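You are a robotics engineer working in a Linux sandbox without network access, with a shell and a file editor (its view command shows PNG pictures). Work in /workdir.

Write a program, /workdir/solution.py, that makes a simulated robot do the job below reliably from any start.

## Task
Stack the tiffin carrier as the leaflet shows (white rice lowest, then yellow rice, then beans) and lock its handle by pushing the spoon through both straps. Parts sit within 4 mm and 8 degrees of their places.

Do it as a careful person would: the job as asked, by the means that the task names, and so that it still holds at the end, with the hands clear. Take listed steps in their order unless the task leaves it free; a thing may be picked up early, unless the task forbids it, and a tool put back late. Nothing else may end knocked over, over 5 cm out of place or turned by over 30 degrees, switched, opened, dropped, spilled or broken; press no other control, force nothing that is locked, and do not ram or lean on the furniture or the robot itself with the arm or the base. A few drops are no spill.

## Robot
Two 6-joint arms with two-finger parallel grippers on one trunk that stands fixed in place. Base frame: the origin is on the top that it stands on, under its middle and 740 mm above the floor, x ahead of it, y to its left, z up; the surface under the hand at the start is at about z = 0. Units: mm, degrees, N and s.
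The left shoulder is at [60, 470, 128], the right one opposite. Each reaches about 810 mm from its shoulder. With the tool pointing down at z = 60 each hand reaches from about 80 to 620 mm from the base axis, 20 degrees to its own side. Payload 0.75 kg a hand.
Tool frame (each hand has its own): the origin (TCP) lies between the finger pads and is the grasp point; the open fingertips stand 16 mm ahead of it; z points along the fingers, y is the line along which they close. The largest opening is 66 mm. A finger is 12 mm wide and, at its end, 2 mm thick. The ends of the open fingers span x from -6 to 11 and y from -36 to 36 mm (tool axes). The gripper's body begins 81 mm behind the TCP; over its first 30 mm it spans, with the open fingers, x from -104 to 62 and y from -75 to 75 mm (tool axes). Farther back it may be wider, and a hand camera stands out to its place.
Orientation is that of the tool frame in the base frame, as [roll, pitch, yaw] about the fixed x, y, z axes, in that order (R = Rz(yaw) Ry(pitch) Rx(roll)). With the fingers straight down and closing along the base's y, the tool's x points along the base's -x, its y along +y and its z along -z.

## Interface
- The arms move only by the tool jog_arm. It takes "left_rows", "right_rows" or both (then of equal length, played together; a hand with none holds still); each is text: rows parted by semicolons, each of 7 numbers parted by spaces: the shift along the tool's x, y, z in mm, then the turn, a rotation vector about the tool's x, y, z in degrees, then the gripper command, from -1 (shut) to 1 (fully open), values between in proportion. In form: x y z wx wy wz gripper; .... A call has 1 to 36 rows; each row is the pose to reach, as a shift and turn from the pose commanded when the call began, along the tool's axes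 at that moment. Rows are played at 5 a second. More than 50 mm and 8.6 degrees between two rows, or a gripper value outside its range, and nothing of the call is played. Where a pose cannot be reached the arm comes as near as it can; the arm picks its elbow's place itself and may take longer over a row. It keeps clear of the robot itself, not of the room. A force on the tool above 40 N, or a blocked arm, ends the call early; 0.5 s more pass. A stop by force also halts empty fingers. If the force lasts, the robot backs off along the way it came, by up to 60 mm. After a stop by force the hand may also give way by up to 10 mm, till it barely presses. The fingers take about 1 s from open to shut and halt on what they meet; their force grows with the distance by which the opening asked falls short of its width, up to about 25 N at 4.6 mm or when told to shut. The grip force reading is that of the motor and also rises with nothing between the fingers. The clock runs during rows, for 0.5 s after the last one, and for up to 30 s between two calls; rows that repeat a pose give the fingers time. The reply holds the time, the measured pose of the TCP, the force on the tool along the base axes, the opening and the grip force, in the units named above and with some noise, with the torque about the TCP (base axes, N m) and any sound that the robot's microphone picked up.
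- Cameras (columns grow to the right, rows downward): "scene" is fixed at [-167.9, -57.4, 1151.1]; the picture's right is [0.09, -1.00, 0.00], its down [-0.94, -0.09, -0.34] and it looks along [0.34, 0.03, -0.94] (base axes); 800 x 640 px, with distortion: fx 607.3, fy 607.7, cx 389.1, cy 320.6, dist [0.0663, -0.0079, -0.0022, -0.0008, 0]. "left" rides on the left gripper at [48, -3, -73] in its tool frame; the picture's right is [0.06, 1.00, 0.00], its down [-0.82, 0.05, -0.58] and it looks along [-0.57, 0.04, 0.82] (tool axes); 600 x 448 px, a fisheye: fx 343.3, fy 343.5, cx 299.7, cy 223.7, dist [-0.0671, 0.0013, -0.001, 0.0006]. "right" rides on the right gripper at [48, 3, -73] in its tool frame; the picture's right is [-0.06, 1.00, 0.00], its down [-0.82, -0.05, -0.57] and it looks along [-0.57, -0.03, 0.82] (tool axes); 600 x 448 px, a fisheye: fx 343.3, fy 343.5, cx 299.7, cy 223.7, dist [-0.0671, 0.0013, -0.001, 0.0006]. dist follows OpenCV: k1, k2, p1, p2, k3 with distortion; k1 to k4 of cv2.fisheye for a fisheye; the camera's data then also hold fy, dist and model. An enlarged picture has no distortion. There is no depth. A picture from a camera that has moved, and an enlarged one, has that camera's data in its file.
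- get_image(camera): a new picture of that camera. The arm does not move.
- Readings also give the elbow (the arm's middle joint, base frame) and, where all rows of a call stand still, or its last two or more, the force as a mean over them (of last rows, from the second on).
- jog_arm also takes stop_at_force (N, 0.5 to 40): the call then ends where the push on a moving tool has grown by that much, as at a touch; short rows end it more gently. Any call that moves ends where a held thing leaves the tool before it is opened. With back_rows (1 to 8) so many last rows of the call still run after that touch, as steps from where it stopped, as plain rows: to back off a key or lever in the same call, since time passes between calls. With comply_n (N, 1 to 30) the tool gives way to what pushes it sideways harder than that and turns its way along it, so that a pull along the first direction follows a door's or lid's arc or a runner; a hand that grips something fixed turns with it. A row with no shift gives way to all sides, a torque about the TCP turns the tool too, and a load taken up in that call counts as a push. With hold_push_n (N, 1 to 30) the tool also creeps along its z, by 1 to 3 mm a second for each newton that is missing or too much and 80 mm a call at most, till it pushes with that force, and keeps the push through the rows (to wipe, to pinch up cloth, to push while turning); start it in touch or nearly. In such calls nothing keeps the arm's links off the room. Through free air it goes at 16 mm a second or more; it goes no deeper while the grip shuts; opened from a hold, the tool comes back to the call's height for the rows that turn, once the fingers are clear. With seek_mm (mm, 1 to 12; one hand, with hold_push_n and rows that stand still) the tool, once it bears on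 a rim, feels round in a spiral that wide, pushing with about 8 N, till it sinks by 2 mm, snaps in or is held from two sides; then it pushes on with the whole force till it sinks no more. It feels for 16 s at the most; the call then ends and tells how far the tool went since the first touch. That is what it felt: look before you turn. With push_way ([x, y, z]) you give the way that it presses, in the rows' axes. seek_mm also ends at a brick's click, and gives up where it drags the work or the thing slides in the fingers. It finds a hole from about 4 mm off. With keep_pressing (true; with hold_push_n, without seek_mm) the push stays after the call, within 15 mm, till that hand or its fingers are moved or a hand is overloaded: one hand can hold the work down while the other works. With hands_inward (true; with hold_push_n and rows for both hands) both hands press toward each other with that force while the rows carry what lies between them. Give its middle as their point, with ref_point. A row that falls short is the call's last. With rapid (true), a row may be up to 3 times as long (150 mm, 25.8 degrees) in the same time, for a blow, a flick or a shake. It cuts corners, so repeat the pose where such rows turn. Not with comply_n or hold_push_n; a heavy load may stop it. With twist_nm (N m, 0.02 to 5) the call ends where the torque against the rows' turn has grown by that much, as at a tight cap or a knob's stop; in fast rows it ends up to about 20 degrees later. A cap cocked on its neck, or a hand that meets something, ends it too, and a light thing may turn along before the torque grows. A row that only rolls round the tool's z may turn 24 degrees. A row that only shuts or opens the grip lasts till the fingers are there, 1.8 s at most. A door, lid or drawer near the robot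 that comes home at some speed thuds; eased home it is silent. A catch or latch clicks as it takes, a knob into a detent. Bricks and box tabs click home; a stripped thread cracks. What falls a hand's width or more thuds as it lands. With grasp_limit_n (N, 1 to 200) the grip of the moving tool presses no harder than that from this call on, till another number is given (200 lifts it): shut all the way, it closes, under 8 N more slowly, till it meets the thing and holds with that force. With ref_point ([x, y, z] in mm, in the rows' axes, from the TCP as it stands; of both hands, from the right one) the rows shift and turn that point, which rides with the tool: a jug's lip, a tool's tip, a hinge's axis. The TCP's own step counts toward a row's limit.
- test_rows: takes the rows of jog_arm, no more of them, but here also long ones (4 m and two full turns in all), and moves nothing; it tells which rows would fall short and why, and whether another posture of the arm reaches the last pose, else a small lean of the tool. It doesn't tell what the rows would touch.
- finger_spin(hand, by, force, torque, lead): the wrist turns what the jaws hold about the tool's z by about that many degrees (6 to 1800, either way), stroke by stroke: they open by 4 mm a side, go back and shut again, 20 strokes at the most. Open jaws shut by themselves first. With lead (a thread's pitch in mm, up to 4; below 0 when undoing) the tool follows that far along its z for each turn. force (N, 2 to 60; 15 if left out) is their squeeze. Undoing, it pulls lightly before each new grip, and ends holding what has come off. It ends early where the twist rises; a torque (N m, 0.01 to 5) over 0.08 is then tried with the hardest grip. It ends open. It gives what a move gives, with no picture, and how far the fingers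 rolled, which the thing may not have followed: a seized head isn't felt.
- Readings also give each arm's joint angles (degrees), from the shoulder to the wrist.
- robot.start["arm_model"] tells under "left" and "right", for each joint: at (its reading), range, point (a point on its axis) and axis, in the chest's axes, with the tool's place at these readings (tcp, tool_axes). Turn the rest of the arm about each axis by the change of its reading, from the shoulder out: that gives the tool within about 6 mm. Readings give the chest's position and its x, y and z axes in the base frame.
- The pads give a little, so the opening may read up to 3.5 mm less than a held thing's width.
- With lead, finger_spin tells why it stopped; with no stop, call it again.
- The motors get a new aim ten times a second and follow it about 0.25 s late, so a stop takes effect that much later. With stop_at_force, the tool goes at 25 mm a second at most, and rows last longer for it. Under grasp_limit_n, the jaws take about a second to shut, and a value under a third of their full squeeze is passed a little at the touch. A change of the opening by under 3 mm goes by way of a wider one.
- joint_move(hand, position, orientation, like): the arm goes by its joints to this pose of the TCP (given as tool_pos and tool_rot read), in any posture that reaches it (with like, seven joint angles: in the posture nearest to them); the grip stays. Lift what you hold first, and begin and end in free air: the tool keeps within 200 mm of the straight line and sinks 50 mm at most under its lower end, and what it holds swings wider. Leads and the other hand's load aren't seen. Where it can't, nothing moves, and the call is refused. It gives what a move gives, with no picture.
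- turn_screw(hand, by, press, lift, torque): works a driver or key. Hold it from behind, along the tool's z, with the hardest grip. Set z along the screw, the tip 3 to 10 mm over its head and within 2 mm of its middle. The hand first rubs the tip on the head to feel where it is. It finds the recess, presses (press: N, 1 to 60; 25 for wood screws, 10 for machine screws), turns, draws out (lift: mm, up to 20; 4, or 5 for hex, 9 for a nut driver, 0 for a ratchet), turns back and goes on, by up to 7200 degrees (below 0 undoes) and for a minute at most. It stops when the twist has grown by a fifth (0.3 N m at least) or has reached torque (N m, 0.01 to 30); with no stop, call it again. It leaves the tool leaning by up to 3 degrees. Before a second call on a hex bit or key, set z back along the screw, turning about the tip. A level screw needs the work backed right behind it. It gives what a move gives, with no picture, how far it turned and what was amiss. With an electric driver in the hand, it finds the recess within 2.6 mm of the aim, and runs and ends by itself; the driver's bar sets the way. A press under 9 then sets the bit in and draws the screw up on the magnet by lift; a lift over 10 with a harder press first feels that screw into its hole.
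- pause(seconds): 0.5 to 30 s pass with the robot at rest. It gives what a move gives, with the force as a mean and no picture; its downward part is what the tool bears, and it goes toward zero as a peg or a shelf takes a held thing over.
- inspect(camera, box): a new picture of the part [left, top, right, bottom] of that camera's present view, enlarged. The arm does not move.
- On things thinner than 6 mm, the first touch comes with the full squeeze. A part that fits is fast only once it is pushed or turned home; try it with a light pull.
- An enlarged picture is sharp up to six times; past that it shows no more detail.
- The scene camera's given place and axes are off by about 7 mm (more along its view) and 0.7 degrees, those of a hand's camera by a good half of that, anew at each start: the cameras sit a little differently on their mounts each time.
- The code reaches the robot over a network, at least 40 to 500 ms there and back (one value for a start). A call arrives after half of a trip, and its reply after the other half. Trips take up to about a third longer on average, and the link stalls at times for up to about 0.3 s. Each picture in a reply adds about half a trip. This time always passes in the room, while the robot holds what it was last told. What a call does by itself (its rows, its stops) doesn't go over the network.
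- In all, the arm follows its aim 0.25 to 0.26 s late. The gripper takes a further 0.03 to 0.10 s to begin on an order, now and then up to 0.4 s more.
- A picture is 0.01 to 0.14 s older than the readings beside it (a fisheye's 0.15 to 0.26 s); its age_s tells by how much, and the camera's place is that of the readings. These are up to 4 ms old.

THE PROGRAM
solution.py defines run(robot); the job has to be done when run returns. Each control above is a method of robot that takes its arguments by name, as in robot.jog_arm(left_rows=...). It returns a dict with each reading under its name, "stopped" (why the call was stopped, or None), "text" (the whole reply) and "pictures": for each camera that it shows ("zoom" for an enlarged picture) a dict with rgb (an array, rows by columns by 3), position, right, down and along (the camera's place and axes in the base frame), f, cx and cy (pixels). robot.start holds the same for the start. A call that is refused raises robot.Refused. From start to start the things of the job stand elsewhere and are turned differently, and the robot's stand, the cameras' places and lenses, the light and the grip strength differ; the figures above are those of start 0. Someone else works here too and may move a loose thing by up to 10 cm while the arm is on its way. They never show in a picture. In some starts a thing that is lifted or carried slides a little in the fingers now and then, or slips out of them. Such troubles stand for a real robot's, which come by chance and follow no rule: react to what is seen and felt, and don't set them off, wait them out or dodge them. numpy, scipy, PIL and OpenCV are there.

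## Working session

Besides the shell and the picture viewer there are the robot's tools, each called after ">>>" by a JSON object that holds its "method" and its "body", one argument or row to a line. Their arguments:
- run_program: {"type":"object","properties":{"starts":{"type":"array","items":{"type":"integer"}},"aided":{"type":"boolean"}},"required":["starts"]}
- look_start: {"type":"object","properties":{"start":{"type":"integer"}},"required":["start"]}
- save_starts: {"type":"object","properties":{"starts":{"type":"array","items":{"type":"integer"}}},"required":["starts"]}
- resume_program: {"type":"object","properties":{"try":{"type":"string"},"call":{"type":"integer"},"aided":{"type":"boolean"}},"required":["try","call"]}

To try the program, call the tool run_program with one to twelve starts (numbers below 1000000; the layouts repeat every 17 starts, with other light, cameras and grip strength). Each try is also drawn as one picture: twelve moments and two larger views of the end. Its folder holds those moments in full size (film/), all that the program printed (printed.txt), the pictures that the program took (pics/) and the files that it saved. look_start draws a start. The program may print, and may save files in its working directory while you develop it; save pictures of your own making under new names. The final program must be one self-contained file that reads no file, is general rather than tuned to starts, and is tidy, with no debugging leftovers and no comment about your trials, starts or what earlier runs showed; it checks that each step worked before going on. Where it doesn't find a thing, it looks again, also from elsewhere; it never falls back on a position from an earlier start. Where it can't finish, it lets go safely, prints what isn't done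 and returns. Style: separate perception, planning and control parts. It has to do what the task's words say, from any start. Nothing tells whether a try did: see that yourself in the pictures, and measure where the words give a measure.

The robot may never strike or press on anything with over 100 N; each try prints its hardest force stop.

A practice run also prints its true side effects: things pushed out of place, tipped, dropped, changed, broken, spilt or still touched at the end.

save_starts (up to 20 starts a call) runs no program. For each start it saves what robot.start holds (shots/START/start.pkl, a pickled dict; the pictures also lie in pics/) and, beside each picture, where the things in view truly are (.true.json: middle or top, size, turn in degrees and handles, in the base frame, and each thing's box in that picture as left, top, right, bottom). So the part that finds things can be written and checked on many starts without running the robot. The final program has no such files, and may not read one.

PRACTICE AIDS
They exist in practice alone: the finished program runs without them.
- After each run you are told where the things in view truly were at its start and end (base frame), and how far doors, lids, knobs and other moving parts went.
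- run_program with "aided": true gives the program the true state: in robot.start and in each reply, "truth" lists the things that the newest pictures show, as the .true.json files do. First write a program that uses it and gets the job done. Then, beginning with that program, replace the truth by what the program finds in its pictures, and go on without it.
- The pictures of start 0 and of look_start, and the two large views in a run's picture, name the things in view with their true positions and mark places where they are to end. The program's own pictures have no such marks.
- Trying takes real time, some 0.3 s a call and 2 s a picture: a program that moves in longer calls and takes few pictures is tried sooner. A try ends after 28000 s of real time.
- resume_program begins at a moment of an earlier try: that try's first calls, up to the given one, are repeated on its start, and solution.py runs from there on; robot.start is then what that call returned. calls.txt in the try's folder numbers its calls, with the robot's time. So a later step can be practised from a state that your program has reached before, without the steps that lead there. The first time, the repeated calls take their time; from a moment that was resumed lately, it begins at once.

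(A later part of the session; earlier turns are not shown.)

```bash
cd /workdir; cat src/40_room.py src/25_kin.py; cat dev/suffix.py
```

```text
# ----------------------------------------------------------------------------
# Perception: the state of the room
# ----------------------------------------------------------------------------

def variance(*sigmas):
    return np.diag(np.square(np.ravel(sigmas)))


def about(T, spread):
    """A covariance of steps in frame T, as one of steps in T's parent."""
    return carry_step(T) @ spread @ carry_step(T).T


def read_pose(reply, hand):
    rotation = Rotation.from_euler("xyz", reply[hand + "_tool_rot"], degrees=True)
    return pose(rotation.as_matrix(), reply[hand + "_tool_pos"])


class Room:
    """Kalman filter over the poses of the things and the errors of the arms.

    Each arm's true joints differ from their readings by a fixed offset and a
    play that changes with posture, and its camera sits off its given mount.
    A thing's pose is kept in the base frame, or in what carries it: a hand or the frame.
    """

    OFFSET = variance(1.2, 1.2, 1.2, 2.0, 2.0, 4.0)
    PLAY = variance(0.4, 0.4, 0.4, 0.6, 0.6, 0.8)
    MOUNT = variance(4.0, 4.0, 4.0, 0.5, 0.5, 0.5)
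    FIT_FLOOR = variance(0.25, 0.25, 0.25, 0.2, 0.2, 0.2)

    def __init__(self, start):
        keys = [(hand, kind) for hand in HANDS for kind in ("offset", "play", "mount")] + list(SHAPES)
        self.slot = {key: slice(6 * i, 6 * i + 6) for i, key in enumerate(keys)}
        self.cov = np.zeros((6 * len(keys),) * 2)
        self.poses, self.holder = {}, {}
        self.q, self.offset, self.play, self.mount, self.given_mount, self.opening = {}, {}, {}, {}, {}, {}
        for hand in HANDS:
            tool = read_pose(start, hand)
            self.q[hand], self.offset[hand], self.play[hand] = joints(hand, tool), np.zeros(6), np.zeros(6)
            self.mount[hand] = self.given_mount[hand] = inverse(tool) @ Picture(start["pictures"][hand]).given_pose
            self.opening[hand] = start[hand + "_grip_width"]
            for kind, spread in (("offset", self.OFFSET), ("play", self.PLAY), ("mount", self.MOUNT)):
                self.loosen((hand, kind), spread)

    def loosen(self, key, spread):
        self.cov[self.slot[key], self.slot[key]] += spread

    def read(self, hand, tool):
        """Take a new reading of a tool's pose."""
        q = joints(hand, tool)
        moved, self.q[hand] = np.abs(q - self.q[hand]), q
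        keep, slot = np.exp(-norm(moved) / 80), self.slot[hand, "play"]
        self.play[hand] = self.play[hand] * keep
        self.cov[slot] *= keep
        self.cov[:, slot] *= keep
        self.loosen((hand, "play"), self.PLAY * (1 - keep ** 2) + variance(np.minimum(moved, 0.3) / 2))

    def read_reply(self, reply):
        for hand in HANDS:
            self.read(hand, read_pose(reply, hand))
            self.opening[hand] = max(reply[hand + "_grip_width"], 0)

    def joints(self, hand):
        return self.q[hand] + self.offset[hand] + self.play[hand]

    def tool(self, hand):
        return tool_pose(hand, self.joints(hand))

    def camera(self, hand):
        return self.tool(hand) @ self.mount[hand]

    def pose(self, name):
        if name in HANDS:
            return self.tool(name)
        return self.pose(self.holder[name]) @ self.poses[name] if name in self.holder else self.poses[name]

    def body(self, name):
        """Shape and pose of a thing, or of the fingers of a hand."""
        return (finger_shape(round(self.opening[name])) if name in HANDS else SHAPES[name]), self.pose(name)

    def skin(self, name):
        return apply(self.pose(name), SHAPES[name].skin)

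    def stack(self):
        """The parts that ride in the frame, the lowest first."""
        return [part.name for part in PARTS if self.holder.get(part.name) == "frame"]

    def things(self, but=()):
        return [self.body(name) for name in self.poses if name not in but] + [(STAND, np.eye(4))]

    def arm(self, hand):
        return arm_bodies(hand, self.joints(hand), self.opening[hand])

    def _rates(self, name):
        """How the state's errors move a thing or a hand, as a step in the base frame."""
        rates = self._rates(self.holder[name]) if name in self.holder else np.zeros((6, len(self.cov)))
        if name in HANDS:
            rates[:, self.slot[name, "offset"]] = joint_steps(name, self.joints(name))
            rates[:, self.slot[name, "play"]] = rates[:, self.slot[name, "offset"]]
        else:
            rates[:, self.slot[name]] = carry_step(self.pose(name))
        return rates

    def _seen_rates(self, hand, name):
        rates = self._rates(name) - self._rates(hand)
        rates[:, self.slot[hand, "mount"]] -= carry_step(self.camera(hand))
        return carry_step(inverse(self.pose(name))) @ rates

    def spread(self, hand, name):
        """Covariance of a thing's pose as a hand's camera should see it."""
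        H = self._seen_rates(hand, name)
        return H @ self.cov @ H.T

    def _blockers(self, hand, name):
        """What may hide a thing from a hand's camera, in that camera's frame."""
        bodies = [(*body, 0.6) for body in self.things(but=(name, "leaflet", "block"))]
        bodies += [(*body, 3.0) for body in self.arm(other(hand))]
        if name != hand:
            bodies.append((*self.body(hand), 1.5))
        back = inverse(self.camera(hand))
        shape, T = self.body(name)
        middle, radius = apply(back @ T, (shape.low + shape.high) / 2), norm(shape.high - shape.low) / 2
        near = []
        for shape, T, margin in bodies:
            centre = apply(back @ T, (shape.low + shape.high) / 2)
            nearest = middle * np.clip(centre @ middle / (middle @ middle), 0, 1)
            if norm(centre - nearest) < radius + norm(shape.high - shape.low) / 2:
                near.append((shape, back @ T, margin))
        return near

    def fit(self, hand, name, picture, spread):
        """Fit a thing in a hand's picture, within a spread round where it is believed to be."""
        shape, T = self.body(name)
        spread = spread + variance([0.4] * 3 + [0.3] * 3)
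        return Fit([picture], shape, inverse(self.camera(hand)) @ T, spread, self._blockers(hand, name))

    def update(self, hand, name, fit):
        """Take in where a hand's camera has seen a thing."""
        soften = np.linalg.inv(np.eye(6) + fit.information @ about(shift(*fit.points.mean(0)), self.FIT_FLOOR))
        information, pull = soften @ fit.information, soften @ fit.pull
        applied = np.zeros(len(self.cov))
        for _ in range(3):
            H = self._seen_rates(hand, name)
            gain = self.cov @ H.T @ np.linalg.inv(np.eye(6) + information @ H @ self.cov @ H.T)
            miss = to_step(inverse(self.pose(name)) @ self.camera(hand) @ fit.T) + H @ applied
            total = gain @ (information @ miss + pull)
            self._correct(total - applied)
            applied = total
        self.cov -= gain @ information @ H @ self.cov
        self.cov = (self.cov + self.cov.T) / 2

    def _correct(self, change):
        for hand in HANDS:
            self.offset[hand] = self.offset[hand] + change[self.slot[hand, "offset"]]
            self.play[hand] = self.play[hand] + change[self.slot[hand, "play"]]
            self.mount[hand] = self.mount[hand] @ from_step(change[self.slot[hand, "mount"]])
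        for name in self.poses:
            self.poses[name] = self.poses[name] @ from_step(change[self.slot[name]])

    def put(self, name, T, spread):
        """Start afresh with a thing that stands at T."""
        self.forget(name)
        self.poses[name] = T
        self.loosen(name, spread)

    def forget(self, name):
        self.poses.pop(name, None)
        self.holder.pop(name, None)
        self.cov[self.slot[name]] = 0
        self.cov[:, self.slot[name]] = 0

    def hand_over(self, name, holder):
        """From now on a thing goes with a hand, with the frame or with nothing."""
        T = self.pose(name)
        F = np.eye(len(self.cov))
        F[self.slot[name]] = carry_step(inverse(T)) @ (self._rates(name) - (self._rates(holder) if holder else 0))
        self.cov = F @ self.cov @ F.T
        self.holder.pop(name, None)
        self.poses[name] = inverse(self.pose(holder)) @ T if holder else T
        if holder:
            self.holder[name] = holder


class Eyes:
    """Takes pictures with the hand cameras and keeps the room up to date with them."""

    GOOD_FIT = 0.42

    def __init__(self, robot, room):
        self.robot, self.room = robot, room
        self.lens = {hand: Picture(robot.start["pictures"][hand]) for hand in HANDS}

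    def _taken(self, hand, data):
        picture = Picture(data)
        self.room.read(hand, picture.given_pose @ inverse(self.room.given_mount[hand]))
        return picture

    def wide(self, hand):
        return self._taken(hand, self.robot.get_image(camera=hand)["pictures"][hand])

    def zoom(self, hand, points, margin):
        """An enlarged picture round the points, or None if they are out of view."""
        lens = self.lens[hand]
        seen = apply(inverse(self.room.camera(hand)), points)
        pixels = lens.project(seen)
        inside = lens.shows(pixels, -40)
        if inside.mean() < 0.2:
            return None
        pad = margin * lens.focal[0] / np.linalg.norm(seen[inside], axis=1).mean()
        low, high = pixels[inside].min(0) - pad, pixels[inside].max(0) + pad
        middle, half = (low + high) / 2, np.maximum((high - low) / 2, 45)
        low, high = np.clip(middle - half, 0, lens.size - 41), np.clip(middle + half, 40, lens.size - 1)
        box = [int(v) for v in (*low, *high)]
        return self._taken(hand, self.robot.inspect(camera=hand, box=box)["pictures"]["zoom"])

    def measure(self, hand, name, picture, jolts=()):
        """Update a thing from a picture. `jolts` tells how far things may have been knocked since."""
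        room = self.room
        fit = room.fit(hand, name, picture, room.spread(hand, name))
        knocked = next((key for key in (name, room.holder.get(name)) if key in jolts), None)
        if knocked and fit.quality < self.GOOD_FIT + 0.25:
            trial = copy.deepcopy(room)
            trial.loosen(knocked, jolts[knocked])
            wider = trial.fit(hand, name, picture, trial.spread(hand, name))
            if wider.quality > max(fit.quality + 0.08, self.GOOD_FIT):
                room.loosen(knocked, jolts[knocked])
                fit = wider
        if fit.quality < self.GOOD_FIT or fit.count < 40:
            return False
        room.update(hand, name, fit)
        return True

    def look(self, hand, names, focus=None, margin=12.0, jolts=()):
        """Zoom in on the focus points, or on the first thing, and return the things that were seen."""
        picture = self.zoom(hand, self.room.skin(names[0]) if focus is None else focus, margin)
        return [name for name in names if picture and self.measure(hand, name, picture, jolts)]

    def calibrate(self, hand):
        """Find where the camera sits from its view of the open fingertips."""
        picture = self._taken(hand, self.robot.inspect(camera=hand, box=[150, 70, 450, 370])["pictures"]["zoom"])
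        return self.measure(hand, hand, picture)


# ----------------------------------------------------------------------------
# Geometry: the arms
# ----------------------------------------------------------------------------

SHOULDERS = {"left": np.array([60.0, 470.0, 128.0]), "right": np.array([60.0, -470.0, 128.0])}
ELBOW = np.array([59.55, 0.0, 300.0])
FOREARM_LENGTH, HAND_LENGTH = 300.0, 199.7
JOINT_AXES = (Z, Y, Y, X, Y, X)
FLANGE = shift(HAND_LENGTH, 0, 0) @ pose([[0, 0, 1], [0, 1, 0], [-1, 0, 0]])
JOINT_LOW = np.array([-165, -80, -64, -110, 12, -162])
JOINT_HIGH = np.array([165, 66, 78, 110, 120, 162])
JOINT_LEVERS = np.array([8.0, 8.0, 6.0, 4.0, 4.0, 2.2])   # about the most that one degree moves anything


def joint_frames(hand, q):
    T, frames = shift(*SHOULDERS[hand]), []
    for index, (axis, angle) in enumerate(zip(JOINT_AXES, q)):
        if index in (2, 3):
            T = T @ shift(*(ELBOW if index == 2 else FOREARM_LENGTH * X))
        T = T @ turn(axis, angle)
        frames.append(T)
    return frames


def tool_pose(hand, q):
    return joint_frames(hand, q)[-1] @ FLANGE


def joint_steps(hand, q):
    """Columns: the step of the tool, in the base frame, for one degree of each joint."""
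    return np.array([carry_step(T)[:, 3:] @ axis for T, axis in zip(joint_frames(hand, q), JOINT_AXES)]).T


def joints(hand, T):
    """Joint angles for a tool pose; out of reach, the elbow comes out straight."""
    wrist = T[:3, 3] - HAND_LENGTH * T[:3, 2] - SHOULDERS[hand]
    upper, crook = norm(ELBOW), np.arctan2(ELBOW[0], ELBOW[2])
    bend = np.arccos(np.clip((wrist @ wrist - upper ** 2 - FOREARM_LENGTH ** 2) / (2 * upper * FOREARM_LENGTH), -1, 1))
    lift = (np.arctan2(np.hypot(*wrist[:2]), wrist[2]) - crook
            - np.arctan2(FOREARM_LENGTH * np.sin(bend), upper + FOREARM_LENGTH * np.cos(bend)))
    q = [heading(wrist), np.degrees(lift), np.degrees(bend + crook) - 90]
    R = (turn(Z, q[0]) @ turn(Y, q[1] + q[2]))[:3, :3].T @ T[:3, :3] @ FLANGE[:3, :3].T
    return np.r_[q, np.degrees([np.arctan2(R[1, 0], -R[2, 0]), np.arccos(np.clip(R[0, 0], -1, 1)),
                                np.arctan2(R[0, 1], R[0, 2])])]


def joint_margin(q):
    return float(np.minimum(q - JOINT_LOW, JOINT_HIGH - q).min())


def arm_bodies(hand, q, opening):
    """The fingers, palm, forearm and upper arm as (shape, pose)."""
    frames = joint_frames(hand, q)
    tool = frames[-1] @ FLANGE
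    return [(finger_shape(round(opening)), tool), (PALM, tool), (FOREARM, frames[2]), (UPPER_ARM, frames[1])]


def other(hand):
    return HANDS[1 - HANDS.index(hand)]




# ======== development only ========
import pickle, time as _time, traceback
np.set_printoptions(precision=1, suppress=True, linewidth=200)
_NAMES={'tiffin carrier frame':'frame','deep tiffin tier':'white rice','medium tiffin tier':'yellow rice','shallow tiffin tier':'beans','tiffin lid':'lid','carrier handle':'handle','locking spoon':'spoon','spoon block':'block','leaflet':'leaflet'}
_S=dict(n=0,t=0,truth={},fresh={},file=None,fits=[],moves=[],job=None)
def log(*a):
    if _S['file'] is None: _S['file']=open('log.txt','w')
    print(f"[{_S['n']:3d} {_S['t']:5.0f}]",*a,file=_S['file'],flush=True)
class _Spy:
    def __init__(s,robot):
        s._r=robot; s.start=robot.start; s.Refused=robot.Refused; s._note(robot.start)
    def _note(s,r):
        _S['t']=r.get('time',_S['t'])
        if r.get('truth') is not None:
            tr=r['truth']; tr=tr if isinstance(tr,list) else sum(tr.values(),[])
            _S['fresh']={_NAMES.get(o['name'],o['name']):o for o in tr}; _S['truth'].update(_S['fresh'])
    def __getattr__(s,k):
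        f=getattr(s._r,k)
        def g(**kw):
            r=f(**kw); _S['n']+=1; s._note(r); _S['last']=r
            if r.get('stopped'): log('STOPPED',r['text'][:600])
            elif 'sound' in r and r['sound']: log('SOUND',r['sound'])
            return r
        return g
def _wrap(cls,name,before=None,after=None):
    f=getattr(cls,name)
    def g(self,*a,**k):
        x=before(self,*a,**k) if before else None
        r=f(self,*a,**k)
        if after: after(self,r,x,*a,**k)
        return r
    setattr(cls,name,g)
def _overlay(pic,fit,ok):
    if not hasattr(pic,'im'): pic.im=pic.rgb[:,:,::-1].copy()
    if fit.count:
        px=pic.project(apply(fit.T,fit.points))
        for p,w in zip(px,fit.support):
            cv2.circle(pic.im,tuple(int(v) for v in p*16),14,((0,255,0) if ok else (255,255,0)) if w>0.35 else (0,0,255),-1,cv2.LINE_AA,4)
    cv2.putText(pic.im,str(_S['n']),(4,16),0,0.55,(0,255,255),1)
    cv2.imwrite(f"ov_{_S['n']:03d}.jpg",pic.im,[1,88])
def _fit_after(self,fit,x,hand,name,picture,spread):
    room=self; guess=inverse(room.camera(hand))@room.pose(name); d=to_step(inverse(guess)@fit.T)
    if room is not _S['job'].room:
        _S.setdefault('trials',[]).append((fit.quality,name,fit,picture))
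        if not _S.get('ident'): log(f'   wide {hand[0]} {name:11s} q{fit.quality:.2f} n{fit.count:3d} d{d}'); _S['trials']=[]
        return
    log(f"   fit {hand[0]} {name:11s} q{fit.quality:.2f} n{fit.count:3d} d{d} sd{np.sqrt(np.diag(spread))}")
    _overlay(picture,fit,fit.quality>=Eyes.GOOD_FIT)
    _S['fits'].append(dict(n=_S['n'],hand=hand,name=name,guess=guess,T=fit.T,q=fit.quality,count=fit.count,info=fit.information,spread=spread,
        cam=room.camera(hand),read=dict(room.q),poses={n:room.pose(n) for n in room.poses},holder=dict(room.holder),joints={h:room.joints(h) for h in HANDS},opening=dict(room.opening),truth=_S['fresh']))
_wrap(Room,'fit',after=_fit_after)
def _follow_after(self,r,x,path,touching=False,**k):
    room=self.room; want=path[-1]-x; got=room.joints(self.hand)-x
    e=to_step(inverse(pose(None,tool_pose(self.hand,path[-1])[:3,3]))@pose(None,room.tool(self.hand)[:3,3]))[:3]
    L=_S['last']
    with np.printoptions(precision=2):
        log(f" move {self.hand[0]} {len(path):2d} want{want} miss{got-want} xyz{e.round(1)} sag{self.sag} F{np.round(L[self.hand+'_wrist_force'])} w{L[self.hand+'_grip_width']}")
    _S['moves'].append(dict(n=_S['n'],hand=self.hand,want=want,got=got,q=room.q[self.hand],sag=self.sag,slack=self.slack,load=self.load,touching=touching,last=path[-1]-(path[-2] if len(path)>1 else x)))
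_wrap(Arm,'follow',before=lambda s,*a,**k:s.room.joints(s.hand),after=_follow_after)
_wrap(Arm,'set_jaws',after=lambda s,r,x,o:log(' jaws',s.hand,o,'->',r))
def _true_rel(name):
    a,b=_S['truth'].get('frame'),_S['fresh'].get(name)
    if not a or not b: return ''
    F=standing(a['centre'][0],a['centre'][1],a['yaw'])
    return f"true c{apply(inverse(F),b['centre'])} yaw{wrap(b['yaw']-a['yaw'],180):.0f} tilt{b['tilt']}"
def _watch_after(self,r,x,own=True):
    part=self.part; T=self.in_carrier(); c=(part.shape.low+part.shape.high)/2*[0,0,1]
    e=Rotation.from_matrix(T[:3,:3]).as_euler('xyz',degrees=True); e[2]=wrap(e[2],180)
    F=self.room.pose('frame'); f=_S['truth'].get('frame')
    log(f"  WATCH {part.name} est c{apply(T,c)} rpy{e} z{T[2,3]:.1f} "+(f"tip{self.tip()} " if part is SPOON and self.home is not None else '')+f"{_true_rel(part.name)} F{F[:2,3]}"+(f"{f['centre'][:2]}t{f['tilt']}" if f else ''))
_wrap(Handling,'watch',after=_watch_after)
_wrap(Handling,'in_place',after=lambda s,r,x:(_watch_after(s,r,x),log('== in_place',s.name,r)))
for _c,_ns in ((Handling,('pick','insert','set_down','release','post_watcher','steer','recover','withdraw','close_on','line_up')),(Bench,('park','search')),(Threading,('seat',)),(Locking,('pierce','mount_ledge','advance','seat'))):
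    for _n in _ns: _wrap(_c,_n,before=lambda s,*a,_n=_n,**k:log('==',_n,getattr(s,'name',''),*[v for v in a if isinstance(v,(str,float))]))
_wrap(GripPlanner,'next_transfer',after=lambda s,r,x,*a:log('== plan',s.part.name,r[0].hand,f'cost {r[0].cost:.1f} tilt {180-tilt_of(r[0].grip):.0f} at',apply(r[0].grip,FINGERTIP),'last',r[1],r[0].target.pose[:3,3]))
_wrap(Bench,'__init__',after=lambda s,r,x,robot:_S.update(job=s))
_wrap(Trouble,'__init__',after=lambda s,r,x,*a:log('== TROUBLE',*a))
def _truth_pose(name):
    o=_S['truth'][name]; c=o['centre']
    return standing(c[0],c[1],o['yaw'],c[2]+3 if name=='spoon' else 0)
def _identify_after(self,r,x,hand,rivals,*a):
    tr=_S.pop('trials',[]); out=''; _S['ident']=False
    for n in {t[1] for t in tr}:
        q=sorted([t for t in tr if t[1]==n],key=lambda t:-t[0]); out+=f" {n}: n{q[0][2].count} "+' '.join(f'{t[0]:.2f}' for t in q[:4])
    log('== identify',r,rivals[0][1][:2,3],out)
    if tr: t=max(tr,key=lambda t:t[0]); _overlay(t[3],t[2],r)
_wrap(Finder,'identify',before=lambda *a:_S.update(ident=True),after=_identify_after)
def _leaf_after(self,r,x):
    room=self.room
    log('== leaflet',sorted(round(float(m[0]),2) for m in LEAFLET_MARKS.matches(room,self.views,0.5)))
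    log('== found',{n:[round(float(v),1) for v in (*room.pose(n)[:3,3],heading(room.pose(n)[:3,0]))] for n in room.poses})
    log('== offsets',room.offset)
    if _STOP=='survey': raise Trouble('survey only')
_wrap(Finder,'place_leaflet',after=_leaf_after)
_wrap(Finder,'beans_show',after=lambda s,r,x,h:log('== beans_show',r))
_STOP=None
_run=run
def run(robot):
    t0=_time.time()
    try: _run(_Spy(robot))
    except Exception: print(traceback.format_exc()[-900:]); log(traceback.format_exc())
    pickle.dump((_S['fits'],_S['moves']),open('log.pkl','wb'))
    print(f"calls {_S['n']} sim {_S['t']:.0f}s real {_time.time()-t0:.0f}s")
```

```bash
cd /workdir/runs/017_start31; grep -n "== plan spoon" log.txt | head -3; L=$(grep -n "== plan spoon" log.txt | head -1 | cut -d: -f1); tail -n +$L log.txt | cut -c1-200 | head -110
```

```text
623:[286   509] == plan spoon right cost 5.3 tilt 0 at [20.  0. -5.] last False [ 170.  -100.     4.8]
671:[308   553] == plan spoon left cost 6.1 tilt 20 at [80.4 -0.  -4.8] last True [280.6  75.2 171.9]
[286   509] == plan spoon right cost 5.3 tilt 0 at [20.  0. -5.] last False [ 170.  -100.     4.8]
[286   509] == pick spoon
[286   509] == park  left
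[287   518]  move l 19 want[ 66.2  -24.22  11.    -9.07  32.21  71.87] miss[-0.4  -1.09 -0.57  0.03  0.23  0.11] xyz[-3.1 -1.5  7.3] sag[-0.03 -1.03 -1.1   0.01  0.14  0.31] F[ 4. -1.  3.] w65.9
[288   522]  move r 14 want[-23.72 -27.8   37.09  -3.43  19.34 -60.57] miss[ 0.12 -1.21 -0.47 -0.34  0.05  0.47] xyz[2.3 1.2 6. ] sag[-0.1  -0.94 -0.95 -0.21  0.06  0.31] F[2. 3. 1.] w47.9
[289   522]    fit r spoon       q0.90 n232 d[-0.4  0.7 -1.2  0.  -0.1  0. ] sd[3.9 4.5 2.7 0.9 0.7 1.1]
[290   525]  move r  7 want[  0.46   6.69   7.14   0.13 -12.2    0.25] miss[ 0.72  0.4   0.09 -0.12 -0.16  1.14] xyz[-1.6  1.  -1.6] sag[ 0.31  0.08 -0.4   0.03  0.01  0.57] F[ 2. -1.  3.] w47.9
[291   525]    fit r spoon       q0.89 n231 d[-0.8 -0.3 -0.  -0.  -0.   0.1] sd[1.9 2.5 1.7 0.7 0.5 0.7]
[291   525] == close_on spoon
[292   526]  move r  4 want[-0.19  4.21  3.23  0.11 -7.83 -0.66] miss[-0.4   0.29  0.03  0.35 -0.16 -0.51] xyz[ 0.1 -0.3 -1. ] sag[-0.1  -0.37 -0.4   0.1   0.07 -0.2 ] F[ 1. -1.  2.] w47.9
[293   526]    fit r spoon       q0.87 n231 d[-0.2 -0.2 -0.2 -0.  -0.   0. ] sd[1.5 2.1 1.4 0.7 0.4 0.6]
[294   529]  jaws right 0 -> 6.9
[294   529] == withdraw spoon
[295   531]  move r  9 want[ 0.   -6.74 -5.16 -0.03 11.9   0.05] miss[-0.17 -0.25  0.28  0.02  0.05 -0.15] xyz[-0.9 -1.5 -0.6] sag[-0.1  -0.37 -0.4   0.1   0.07 -0.2 ] F[-1.  0. -4.] w6.9
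[296   531]    fit r spoon       q0.81 n198 d[-0.9 -0.1 -0.2  0.1  0.  -0.1] sd[1.2 1.2 1.7 1.6 1.6 1.5]
[296   531] == set_down spoon
[297   535]  move r  9 want[ 13.67  11.81 -13.79  -1.73   2.32  -9.58] miss[ 0.22  0.48  0.41 -0.07 -0.28  0.08] xyz[-1.5 -1.  -3.9] sag[ 0.44 -0.05 -0.63  0.08 -0.08  0.33] F[-3. -4. -2.] w6.9
[298   538]  move r 12 want[ 14.78  29.74 -25.56  -0.    -4.8    0.08] miss[ 0.23  0.42 -0.26  0.08 -0.2   0.44] xyz[-1.1  2.2 -1.7] sag[ 0.28 -0.51 -1.02  0.16  0.14  0.26] F[-1. -5. -0.] w6.9
[299   538]    fit r spoon       q0.86 n197 d[-0.  -0.   0.2  0.2  0.   0.1] sd[0.5 0.3 1.1 1.5 0.7 0.2]
[300   540]  move r  5 want[-0.1   2.27  1.94 -0.16 -4.04 -0.01] miss[ 0.16 -0.25 -0.27  0.16  0.08  0.05] xyz[-0.8  2.3  2.9] sag[ 0.24 -0.93 -0.63  0.1   0.16  0.08] F[-1.  1.  1.] w6.9
[301   542]  move r  7 want[-0.16  1.84  1.07 -0.21 -2.46  0.04] miss[ 0.   -0.79 -0.21  0.26  0.43  0.11] xyz[-0.2  1.6  6.2] sag[-0.1  -0.37 -0.4   0.1   0.07 -0.2 ] F[-4. -8. 19.] w6.9
[301   542] == release spoon 75.0
[302   544] STOPPED time: 543.6
left_tool_pos: [291.8, 472.3, 313.0]
left_tool_rot: [178.0, 2.0, 176.7]
left_wrist_force: [0.9, -0.2, 0.3]
left_mean force: [1.23, -0.34, 0.83]
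left_ft_torque: [0.06, 0.06, 0.03]
left_grip_width: 65.9
left_gripper_force: 0.1
left_joint angles: [1.1, -23.1, 0.0, 96.6, -2.0, 104.5, -2.8]
left_elbow: [-3.7, 470.0, 427.6]
right_tool_pos: [181.4, -112.4, 19.5]
right_tool_rot: [178.8, -1.3, -35.6]
right_wrist_force: [-1.3, -1.4, 0.6]
right_mean force: [-5.54, -11.93, 24.6]
right_ft_torque: [0.12, -0.04, 0.06]
right_grip_width: 28.7
right_gripper_force: 0.0
right_joint angles: [71.7, 16.6
[303   544] == TROUBLE the right arm was stopped: stopped in row 1 (right hand): the force on the tool passed its limit at 47 N (the readings are from after the stop); the commanded pose is now the me
[303   544] == recover spoon
[304   549]  move r 20 want[  0.   -12.2  -22.38   0.25  34.57  -0.79] miss[-0.25  0.56  0.45  0.19  0.07 -0.  ] xyz[ 0.6 -1.4 -5.9] sag[-0.1  -0.37 -0.4   0.1   0.07 -0.2 ] F[-1.  1. -4.] w47.6
[304   549] == search  spoon
[304   549] == park  left
[305   553]  move r 16 want[ 11.07  -2.88 -23.96 -28.37   2.76 -50.3 ] miss[ 0.03 -0.08 -0.72  0.36  0.56 -0.47] xyz[-1.5 -1.1  3.4] sag[ 0.19 -0.92 -0.83 -0.08 -0.03 -0.19] F[ 1.  1. -1.] w66.0
[307   553] == identify spoon [ 180. -100.]  spoon: n257 0.87
[308   553]    fit r frame       q0.51 n309 d[ 2.   2.6  3.7  0.6 -0.3  0. ] sd[8.1 7.1 3.  0.7 0.7 1. ]
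[308   553] == plan spoon left cost 6.1 tilt 20 at [80.4 -0.  -4.8] last True [280.6  75.2 171.9]
[308   553] == pick spoon
[308   553] == park  right
[309   566]  move r 25 want[-41.57 -12.38  16.86  14.5    5.78  65.18] miss[ 0.28 -0.78  0.48 -0.32 -0.48  0.49] xyz[-1.7 -0.9  2.3] sag[ 0.32 -0.88  0.08 -0.41 -0.53  0.51] F[3. 3. 3.] w66.0
[310   572]  move r 25 want[-41.04 -11.36  16.06  14.54   6.15  63.43] miss[ 0.13 -0.3  -0.07 -0.28 -0.09 -0.09] xyz[-0.5 -0.4  1.5] sag[ 0.1  -0.32 -0.43 -0.26 -0.11  0.05] F[4. 0. 4.] w66.0
[311   578]  move l 24 want[-32.61  23.13 -30.47   8.6    0.72  67.16] miss[ 0.06  1.23 -0.49  0.31  0.2  -0.11] xyz[ 4.7 -1.4 -5.2] sag[ 0.24  0.29 -0.9  -0.08 -0.04  0.33] F[-4.  4. -5.] w47.8
[312   584]  move l 24 want[-33.35  22.38 -30.62   8.47   0.53  68.66] miss[ 0.32  0.37 -0.2  -0.35 -0.28  0.35] xyz[ 2.5 -1.4 -2. ] sag[ 0.2  -0.96 -0.4  -0.41 -0.23  0.49] F[-0. -2.  3.] w47.8
[313   588]  move l 15 want[-15.32  24.7    8.55   0.23 -31.69 -10.2 ] miss[ 0.16 -0.08  0.28  0.07 -0.08  0.01] xyz[ 1.7  1.1 -0.8] sag[-0.12 -1.33 -0.19 -0.07  0.05  0.15] F[ 1. -2.  2.] w47.8
[314   588]    fit l spoon       q0.90 n251 d[-0.9 -0.1  0.   0.1 -0.3  0. ] sd[5.4 5.  5.5 0.9 0.8 1. ]
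[315   590]  move l  6 want[ 1.07  4.46 -0.18  0.35 -4.74 -0.23] miss[-0.18  0.04  0.32 -0.23 -0.18  0.12] xyz[-2.8  0.  -2.4] sag[-0.2  -1.58  0.21 -0.09 -0.33  0.1 ] F[-2. 11.  0.] w47.8
[316   590]    fit l spoon       q0.92 n226 d[ 0.6  0.4  0.8 -0.  -0.3  0.1] sd[2.3 2.2 3.  0.6 0.5 0.4]
[316   590] == close_on spoon
[317   592]  move l  4 want[ 1.03  3.11 -1.46  0.44 -2.16 -0.06] miss[-0.01 -0.14  0.4   0.15 -0.35 -0.06] xyz[ 0.2  0.2 -0.5] sag[ 0.01 -1.89  0.52  0.21 -0.56 -0.15] F[-2. 11. -0.] w47.8
[318   592]    fit l spoon       q0.91 n136 d[ 0.9 -0.2 -0.2 -0.1 -0.1  0.1] sd[2.  2.  3.  0.6 0.5 0.4]
[319   594]  jaws left 0 -> 27.6
[319   594] == withdraw spoon
[320   597]  move l  9 want[ 0.   -1.39 -5.53 -0.68  6.61  2.17] miss[ 0.02  1.33 -1.49  0.09  0.72  0.2 ] xyz[ 0.8 -0.7 -6. ] sag[ 0.01 -1.89  0.52  0.21 -0.56 -0.15] F[  2. -11.  -2.] w27.6
[321   597]    fit l spoon       q0.85 n122 d[-0.1  0.5 -1.4 -0.1 -0.3 -0.2] sd[1.3 1.3 2.1 1.6 1.6 1.5]
[321   597] == insert spoon
[321   597] == line_up spoon
[321   597] == post_watcher spoon
[322   603]  move r 26 want[ 36.42  13.04  11.57  54.07 -44.97 -79.48] miss[ 0.13  0.86 -0.41 -0.35 -0.11 -0.05] xyz[ 2.5  1.9 -3.9] sag[ 0.1   0.06 -0.72  0.05 -0.07 -0.03] F[-0.  0.  2.] w66.0
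[323   603]    fit r frame       q0.60 n268 d[-0.7 -1.6 -2.2 -0.1  0.1 -0. ] sd[8.3 4.9 6.6 0.7 1.  0.9]
[323   603]    wide r frame       q0.59 n269 d[-0.7 -1.6 -2.2 -0.1  0.1 -0.1]
[323   603]    fit r handle      q0.70 n335 d[ 0.   0.3 -0.3  0.1  0.1 -0.1] sd[0.4 0.6 0.5 0.3 0.3 0.4]
[324   603]    fit l spoon       q0.86 n125 d[-0.   0.  -0.7 -0.1 -0.5 -0. ] sd[0.4 0.3 1.4 1.5 1.2 0.3]
[324   603] == TROUBLE the left arm finds no free way
[324   603] == park  right
[325   617]  move r 26 want[-36.47 -13.48 -11.3  -53.6   45.12  79.63] miss[ 0.08 -0.9   0.54  0.18  0.12  0.31] xyz[-4.4  0.9  0.9] sag[ 0.17 -0.85 -0.42  0.23 -0.03  0.32] F[-1.  0. -4.] w66.0
[326   624]  move l 25 want[ 19.13 -32.1   -0.68  -1.91  32.8   11.01] miss[-0.49 -1.07  1.82  0.5  -0.84 -0.47] xyz[-2.9  0.7  0.5] sag[-0.19 -2.71  1.93  0.21 -1.25 -0.41] F[-2.  0. -4.] w27.6
[327   629]  move l 17 want[30.49  1.07 -1.82 -0.5   0.84  0.47] miss[ 0.01 -0.55  0.62 -0.01 -0.33 -0.1 ] xyz[-1.1  0.8  1.6] sag[ 0.3  -1.64  0.12 -0.13 -0.48 -0.05] F[-6.  3. -5.] w27.6
[328   633]  move l 17 want[-15.01  27.11 -13.81  -0.71 -12.61  -3.36] miss[ 0.38  0.06  0.25 -0.13 -0.44 -0.43] xyz[ 3.1  1.9 -1.8] sag[ 0.28 -1.09 -0.49 -0.06 -0.18  0.  ] F[-3.  4. -1.] w27.6
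[328   633] == post_watcher spoon
[329   639]  move r 26 want[ 44.71  20.16   8.6   53.76 -53.9  -77.16] miss[-0.06  0.84  0.29 -0.3  -0.31 -0.09] xyz[ 2.1  0.1 -8.9] sag[ 0.09  0.01 -0.19  0.02 -0.32 -0.05] F[ 1. -1.  2.] w66.0
[330   639]    fit r frame       q0.60 n267 d[-0.6 -1.  -1.1 -0.1  0.  -0. ] sd[7.6 4.5 6.3 0.7 1.  0.9]
[330   639]    wide r frame       q0.60 n267 d[-0.6 -1.  -1.1 -0.   0.  -0.1]
[330   639]    fit r handle      q0.65 n350 d[-0.1  0.2 -0.2  0.   0.1 -0.1] sd[0.4 0.5 0.4 0.3 0.3 0.4]
[330   639]    wide r handle      q0.66 n350 d[-0.1  0.4 -0.3  0.1 -0.  -0.4]
[331   639]    fit r handle      q0.61 n375 d[-0.   0.  -0.2  0.   0.  -0.1] sd[0.4 0.4 0.3 0.2 0.2 0.3]
[331   639]    wide r handle      q0.61 n375 d[-0.   0.1 -0.2  0.  -0.  -0.2]
[331   639]    fit r frame       q0.56 n301 d[ 0.1  0.2  0.1  0.1 -0.  -0.1] sd[0.5 0.6 0.3 0.2 0.2 0.3]
[331   639]    wide r frame       q0.57 n298 d[ 0.   0.5  0.1  0.2 -0.  -0.5]
[331   639]    fit r spoon       q0.61 n137 d[ 0.  -0.6 -3.   0.2 -1.1  0.1] sd[4.  4.1 5.3 1.7 1.4 1. ]
[331   639]    wide r spoon       q0.62 n137 d[-0.  -0.1 -3.1  0.  -1.2 -0. ]
[332   639]    fit l spoon       q0.84 n 50 d[-0.   0.1 -0.2 -0.  -0.1 -0.1] sd[0.3 0.3 0.8 1.2 0.5 0.2]
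[332   639]    fit l frame       q0.83 n 62 d[-1.3  0.2  0.5  0.1  0.1 -0.3] sd[2.9 5.9 2.5 0.8 0.6 0.9]
[332   639]    fit l handle      q0.00 n  0 d[0. 0. 0. 0. 0. 0.] sd[1.  1.  1.2 0.4 0.4 0.6]
[332   639]    wide l handle      q0.00 n  0 d[0. 0. 0. 0. 0. 0.]
[332   639]   WATCH spoon est c[182.    0.1 164.3] rpy[-0.1 -1.   0.9] z167.3 tip[82.3 -2.7 -8. ] true c[182.1  -0.4 163. ] yaw1 tilt1 F[267.7  75.2][270.0, 76.0]t0
[332   639] == pierce spoon 57.5
[332   639] == mount_ledge spoon
[333   642]  move l  3 want[-0.47 -0.85 -0.07 -0.76  1.59  0.54] miss[ 0.08  0.52 -2.81  0.54  1.45  0.66] xyz[1.3 2.3 9.6] sag[ 0.04 -2.21  1.37  0.12 -0.89  0.17] F[-1.  1.  0.] w27.6
[333   642] == steer spoon
[334   642]    fit r handle      q0.62 n375 d[-0.   0.1  0.  -0.   0.  -0. ] sd[1.8 1.  1.4 0.3 0.3 0.4]
[334   642]    wide r handle      q0.62 n375 d[-0.1  0.1  0.  -0.  -0.  -0.1]
[334   642]    fit r frame       q0.56 n285 d[ 0.1  0.3  0.1  0.1 -0.  -0.1] sd[0.7 0.7 0.3 0.2 0.2 0.3]
[334   642]    wide r frame       q0.57 n284 d[ 0.1  0.7  0.1  0.3 -0.  -0.5]
[334   642]    fit r spoon       q0.65 n137 d[-0.2  0.  -0.6  0.4 -0.1  0. ] sd[1.9 2.  2.9 1.2 0.7 0.7]
[334   642]    wide r spoon       q0.65 n137 d[-0.2  0.3 -0.6  0.8 -0.2 -0.1]
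[335   642]    fit l spoon       q0.82 n 49 d[-0.   0.  -0.1 -0.  -0.  -0. ] sd[0.4 0.2 0.7 1.  0.4 0.2]
[335   642]    fit l frame       q0.83 n 39 d[-0.  0. -0.  0.  0.  0.] sd[2.4 3.  2.1 0.5 0.4 0.7]
[335   642]    fit l handle      q0.00 n  0 d[0. 0. 0. 0. 0. 0.] sd[1.7 2.3 2.1 0.5 0.5 0.7]
```

View /workdir/runs/017_start31/film.png

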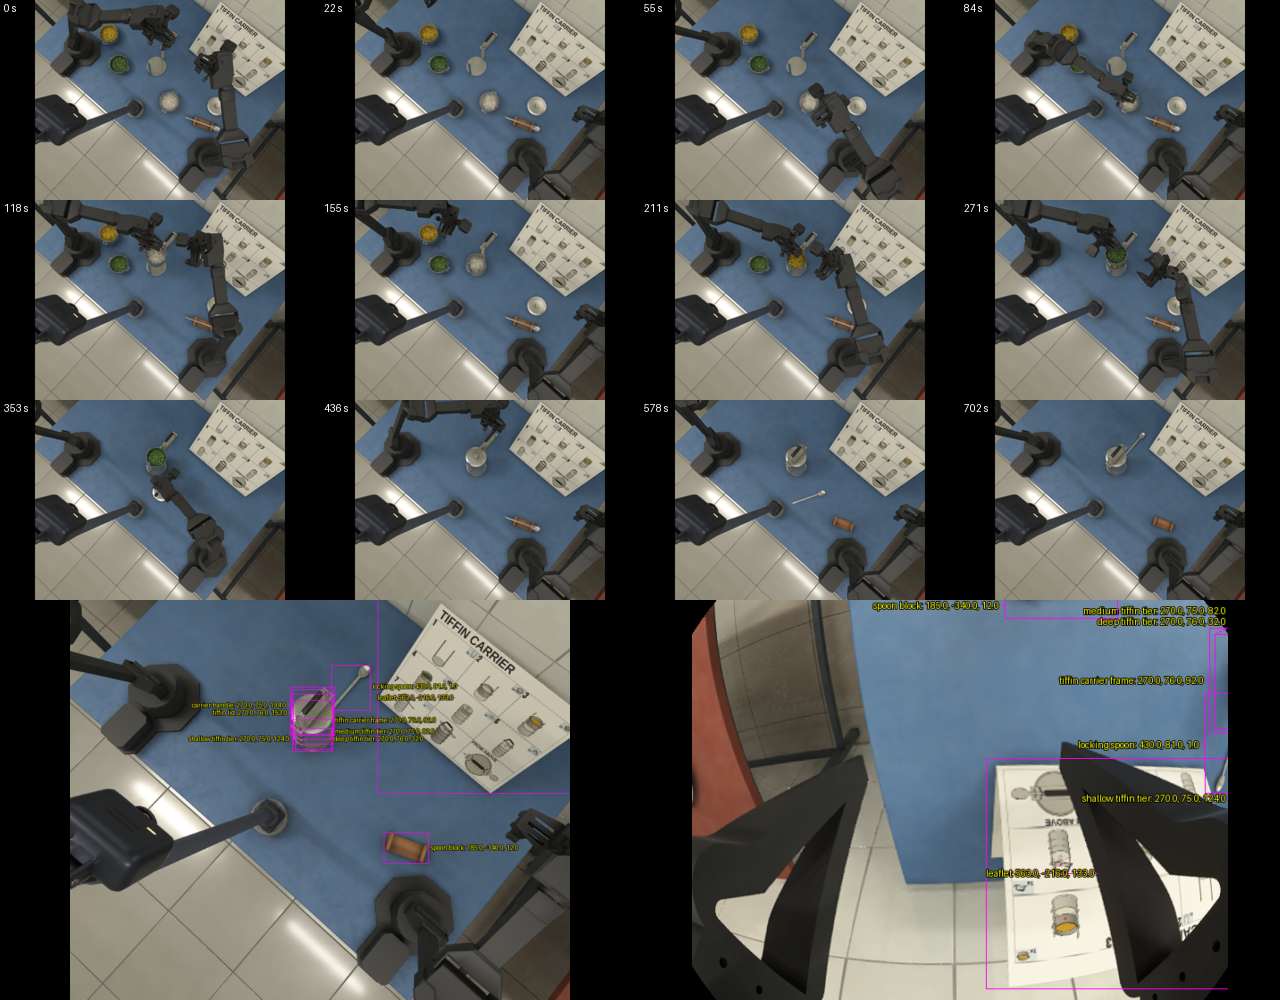

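```bash
cd /workdir/runs/017_start31; tail -n +735 log.txt | grep -v "wide\| fit " | cut -c1-220 | head -70
```

```text
[336   644]  move l  3 want[ 0.    0.    1.76 -0.51 -0.76 -0.52] miss[ 0.09 -1.61  3.49 -0.59 -1.49 -0.79] xyz[-1.4  0.2 -2. ] sag[ 0.04 -4.78  8.29 -0.55 -4.43 -1.02] F[-0.  0.  1.] w27.6
[338   644]   WATCH spoon est c[170.   -0.7 172.2] rpy[0.5 0.5 0.2] z175.2 tip[70.5 -1.2  4.6] true c[170.1  -0.9 171. ] yaw0 tilt0 F[267.6  75.2][270.0, 76.0]t0
[339   646]  move l  2 want[ 0.    0.   -0.25  0.5  -0.24  0.35] miss[ 0.08 -0.75  1.49  0.41 -1.5   0.28] xyz[3.3 0.2 1. ] sag[ 0.07 -4.57  7.68 -0.08 -4.45 -0.56] F[ 3. -2.  1.] w27.6
[341   646]   WATCH spoon est c[174.9   0.  173.4] rpy[ 0.5 -1.1 -0.5] z176.4 tip[75.4  1.4  1. ] true c[175.1  -0.1 172. ] yaw-1 tilt1 F[267.6  75.2][270.0, 76.0]t0
[342   649]  move l  2 want[ 0.    0.    0.   -0.45  0.7  -0.49] miss[ 0.08 -3.11  5.93 -0.34 -2.44 -0.88] xyz[-1.8  1.9  0.9] sag[ 0.09 -5.6   9.81 -0.6  -4.81 -1.33] F[-4.  5. -0.] w27.6
[344   649]   WATCH spoon est c[169.5   1.2 174.7] rpy[1.  0.1 0.1] z177.7 tip[70.   0.9  5.9] true c[170.1   0.1 174. ] yaw0 tilt0 F[267.5  75.2][270.0, 76.0]t0
[345   651]  move l  2 want[ 0.31  0.    0.34 -0.62 -1.    0.  ] miss[ 0.02 -2.58  8.26 -0.34 -4.34 -0.85] xyz[  0.1  -0.7 -16.4] sag[ 0.09 -5.43  9.81 -0.41 -5.44 -1.25] F[ 1. -1. -2.] w27.6
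[347   651]   WATCH spoon est c[172.4  -0.6 158. ] rpy[ 1.   0.7 -0.2] z161.0 tip[73.1 -0.3 -8.7] true c[173.  -2. 157.] yaw0 tilt1 F[267.5  75.3][270.0, 76.0]t0
[348   653]  move l  4 want[ 0.    0.   -3.11  0.    1.71  0.38] miss[ 0.08 -0.89 -1.4  -0.06  0.76 -0.21] xyz[-0.9  1.7 16.4] sag[ 0.14 -3.45  2.77 -0.16 -1.85 -0.51] F[-3.  2.  1.] w27.6
[350   653]   WATCH spoon est c[170.2   1.2 188.3] rpy[-1.  -1.2  0.1] z191.3 tip[71.   0.5 15.7] true c[170.1   0.1 187. ] yaw0 tilt2 F[267.5  75.3][270.0, 76.0]t0
[351   656]  move l  7 want[-0.63 -6.4  15.67 -0.32 -7.44 -2.25] miss[ 0.09 -1.9   6.8  -0.   -3.6  -0.75] xyz[ -1.7   3.2 -17.3] sag[ 0.12 -3.95  7.04 -0.22 -4.18 -0.66] F[ 3. -2. -2.] w27.6
[351   656] == steer spoon
[353   656]   WATCH spoon est c[160.1   2.2 157.3] rpy[0.8 0.6 0.3] z160.3 tip[ 60.7   1.4 -10. ] true c[161.1   1.4 156. ] yaw0 tilt1 F[267.4  75.3][270.0, 76.0]t0
[354   659]  move l  3 want[ 0.    0.   -2.36 -0.33  0.95  0.39] miss[ 0.08 -0.36  0.12 -0.19 -0.6   0.32] xyz[ 1.1 -0.9  3.4] sag[ 0.11 -2.27  0.67 -0.27 -0.93  0.1 ] F[ 8. -9.  1.] w27.6
[356   659]   WATCH spoon est c[161.4  -1.2 168.5] rpy[-0.9 -3.3 -0.4] z171.5 tip[61.4  0.1 -9.7] true c[162.   -2.7 167. ] yaw-1 tilt4 F[267.4  75.3][270.0, 76.0]t0
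[357   661]  move l  3 want[ 1.54  0.    0.   -3.88  0.49  0.  ] miss[ 0.03 -0.35 -0.27  0.09  0.18  0.03] xyz[0.1 0.7 5. ] sag[ 0.12 -2.24  1.31 -0.07 -0.84 -0.27] F[ 1. -3.  1.] w27.6
[359   661]   WATCH spoon est c[161.2  -0.1 169.6] rpy[-3.2 -4.1  0.6] z172.6 tip[ 61.1  -1.  -11. ] true c[162.1  -0.7 169. ] yaw0 tilt6 F[267.3  75.4][270.0, 76.0]t0
[360   664]  move l  4 want[ 1.99  0.    0.48 -5.58 -0.41  1.07] miss[ 0.16 -0.55  2.93 -0.24 -1.62 -0.57] xyz[ -0.3   1.4 -10.3] sag[ 0.2  -2.32  2.51 -0.2  -1.48 -0.32] F[ 10. -10.   3.] w27.6
[362   664]   WATCH spoon est c[160.5   0.5 160.8] rpy[-6.   0.1  0.8] z163.8 tip[61.1 -0.5 -8.1] true c[161.1  -0.6 160. ] yaw0 tilt7 F[267.3  75.4][270.0, 76.0]t0
[363   666]  move l  3 want[ 0.    0.   -1.73 -0.26  0.97  0.57] miss[ 0.06 -0.57  0.01  0.16 -0.14  0.37] xyz[0.6 1.  5.9] sag[ 0.12 -2.1   0.34  0.01 -0.44  0.32] F[ 9. -8.  3.] w27.6
[365   666]   WATCH spoon est c[161.7  -0.5 168.2] rpy[-6.7 -5.5  0.7] z171.2 tip[ 61.1  -0.2 -16.3] true c[162.   -1.7 168. ] yaw0 tilt10 F[267.3  75.4][270.0, 76.0]t0
[366   669]  move l  5 want[ 2.69  0.    0.75 -7.45 -0.41  1.49] miss[-0.03 -0.46  1.82  0.24 -1.18 -0.2 ] xyz[ 0.2  0.5 -5.1] sag[ 0.11 -2.02  1.23 -0.1  -0.91 -0.01] F[ 7. -6.  2.] w27.6
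[368   669]   WATCH spoon est c[160.4  -0.7 165.5] rpy[-11.3  -1.5   0.5] z168.4 tip[60.7 -0.1 -7.8] true c[161.   -1.6 165. ] yaw0 tilt13 F[267.2  75.4][270.0, 76.0]t0
[368   669] == TROUBLE the left arm does not reach
[368   669] == recover spoon
[368   669] == withdraw spoon
[368   669] == TROUBLE the left arm does not reach
[368   669] == recover spoon
[368   669] == withdraw spoon
[368   669] == TROUBLE the left arm does not reach
[368   669] == recover spoon
[368   669] == withdraw spoon
[368   669] == TROUBLE the left arm does not reach
[368   669] == recover spoon
[368   669] == withdraw spoon
[368   669] == TROUBLE the left arm does not reach
[368   669] == recover spoon
[368   669] == withdraw spoon
[368   669] == TROUBLE the left arm does not reach
[368   669] == recover spoon
[368   669] == withdraw spoon
[368   669] == TROUBLE the left arm does not reach
[368   669] == recover spoon
[368   669] == withdraw spoon
[368   669] == TROUBLE the left arm does not reach
[368   669] == recover spoon
[368   669] == withdraw spoon
[368   669] == TROUBLE the left arm does not reach
[368   669] == recover spoon
[368   669] == withdraw spoon
[368   669] == TROUBLE the left arm does not reach
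[368   669] == recover spoon
[368   669] == withdraw spoon
[368   669] == TROUBLE the left arm does not reach
[368   669] == recover spoon
[368   669] == withdraw spoon
[368   669] == TROUBLE the left arm does not reach
[369   678]  move l 33 want[  0.     0.82  30.14  -0.65 -30.85   2.63] miss[ 0.29 -0.79  0.89 -0.34 -0.63 -0.07] xyz[0.8 1.9 3.6] sag[ 0.24 -1.97  0.34 -0.39 -0.36  0.37] F[ 1. -2.  2.] w27.6
[369   678] == release spoon 24.0
[370   680]  jaws left 48 -> 48.3
[371   681]  move l  5 want[ 0.22 -2.77  0.54  0.06  2.24 -0.01] miss[ 0.02  0.17  0.51  0.22 -0.36 -0.01] xyz[-0.6  1.6 -4.5] sag[ 0.01 -1.89  0.52  0.21 -0.56 -0.15] F[ 8. -8. -1.] w48.3
[372   686]  move l 17 want[  0.     2.57 -37.64   0.59  34.94  -3.08] miss[ 0.03 -0.77  0.33  0.32  0.15 -0.14] xyz[-0.8  2.4  5.7] sag[-0.   -2.06  0.02 -0.02 -0.2  -0.13] F[-8.  8. -3.] w48.3
[372   686] == TROUBLE the spoon could not be brought into the carrier
[372   686] == park  left
[373   691]  move l 22 want[ 19.45 -32.86  35.65   2.21   3.9  -68.67] miss[-0.22 -0.24  0.11 -0.31 -0.39 -0.02] xyz[-0.6 -2.7  1.4] sag[-0.01 -1.32 -0.31 -0.43 -0.33  0.05] F[ 7. -4.  5.] w65.9
[374   696]  move l 22 want[ 19.61 -32.51  35.44   2.52   4.28 -68.45] miss[-0.21 -1.05  0.32 -0.1  -0.14 -0.14] xyz[-3.5 -1.2  2.6] sag[ 0.23 -1.09 -0.42 -0.2   0.09  0.09] F[ 4. -1.  3.] w65.9
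[374   696] == park  right
[375   702]  move r 26 want[-44.95 -20.52  -8.74 -53.43  53.69  76.67] miss[ 0.02 -0.74  0.05  0.27 -0.03 -0.3 ] xyz[-2.3  1.   2.7] sag[-0.11 -1.11 -0.77  0.26 -0.    0.12] F[ 1.  0. -2.] w66.0
```

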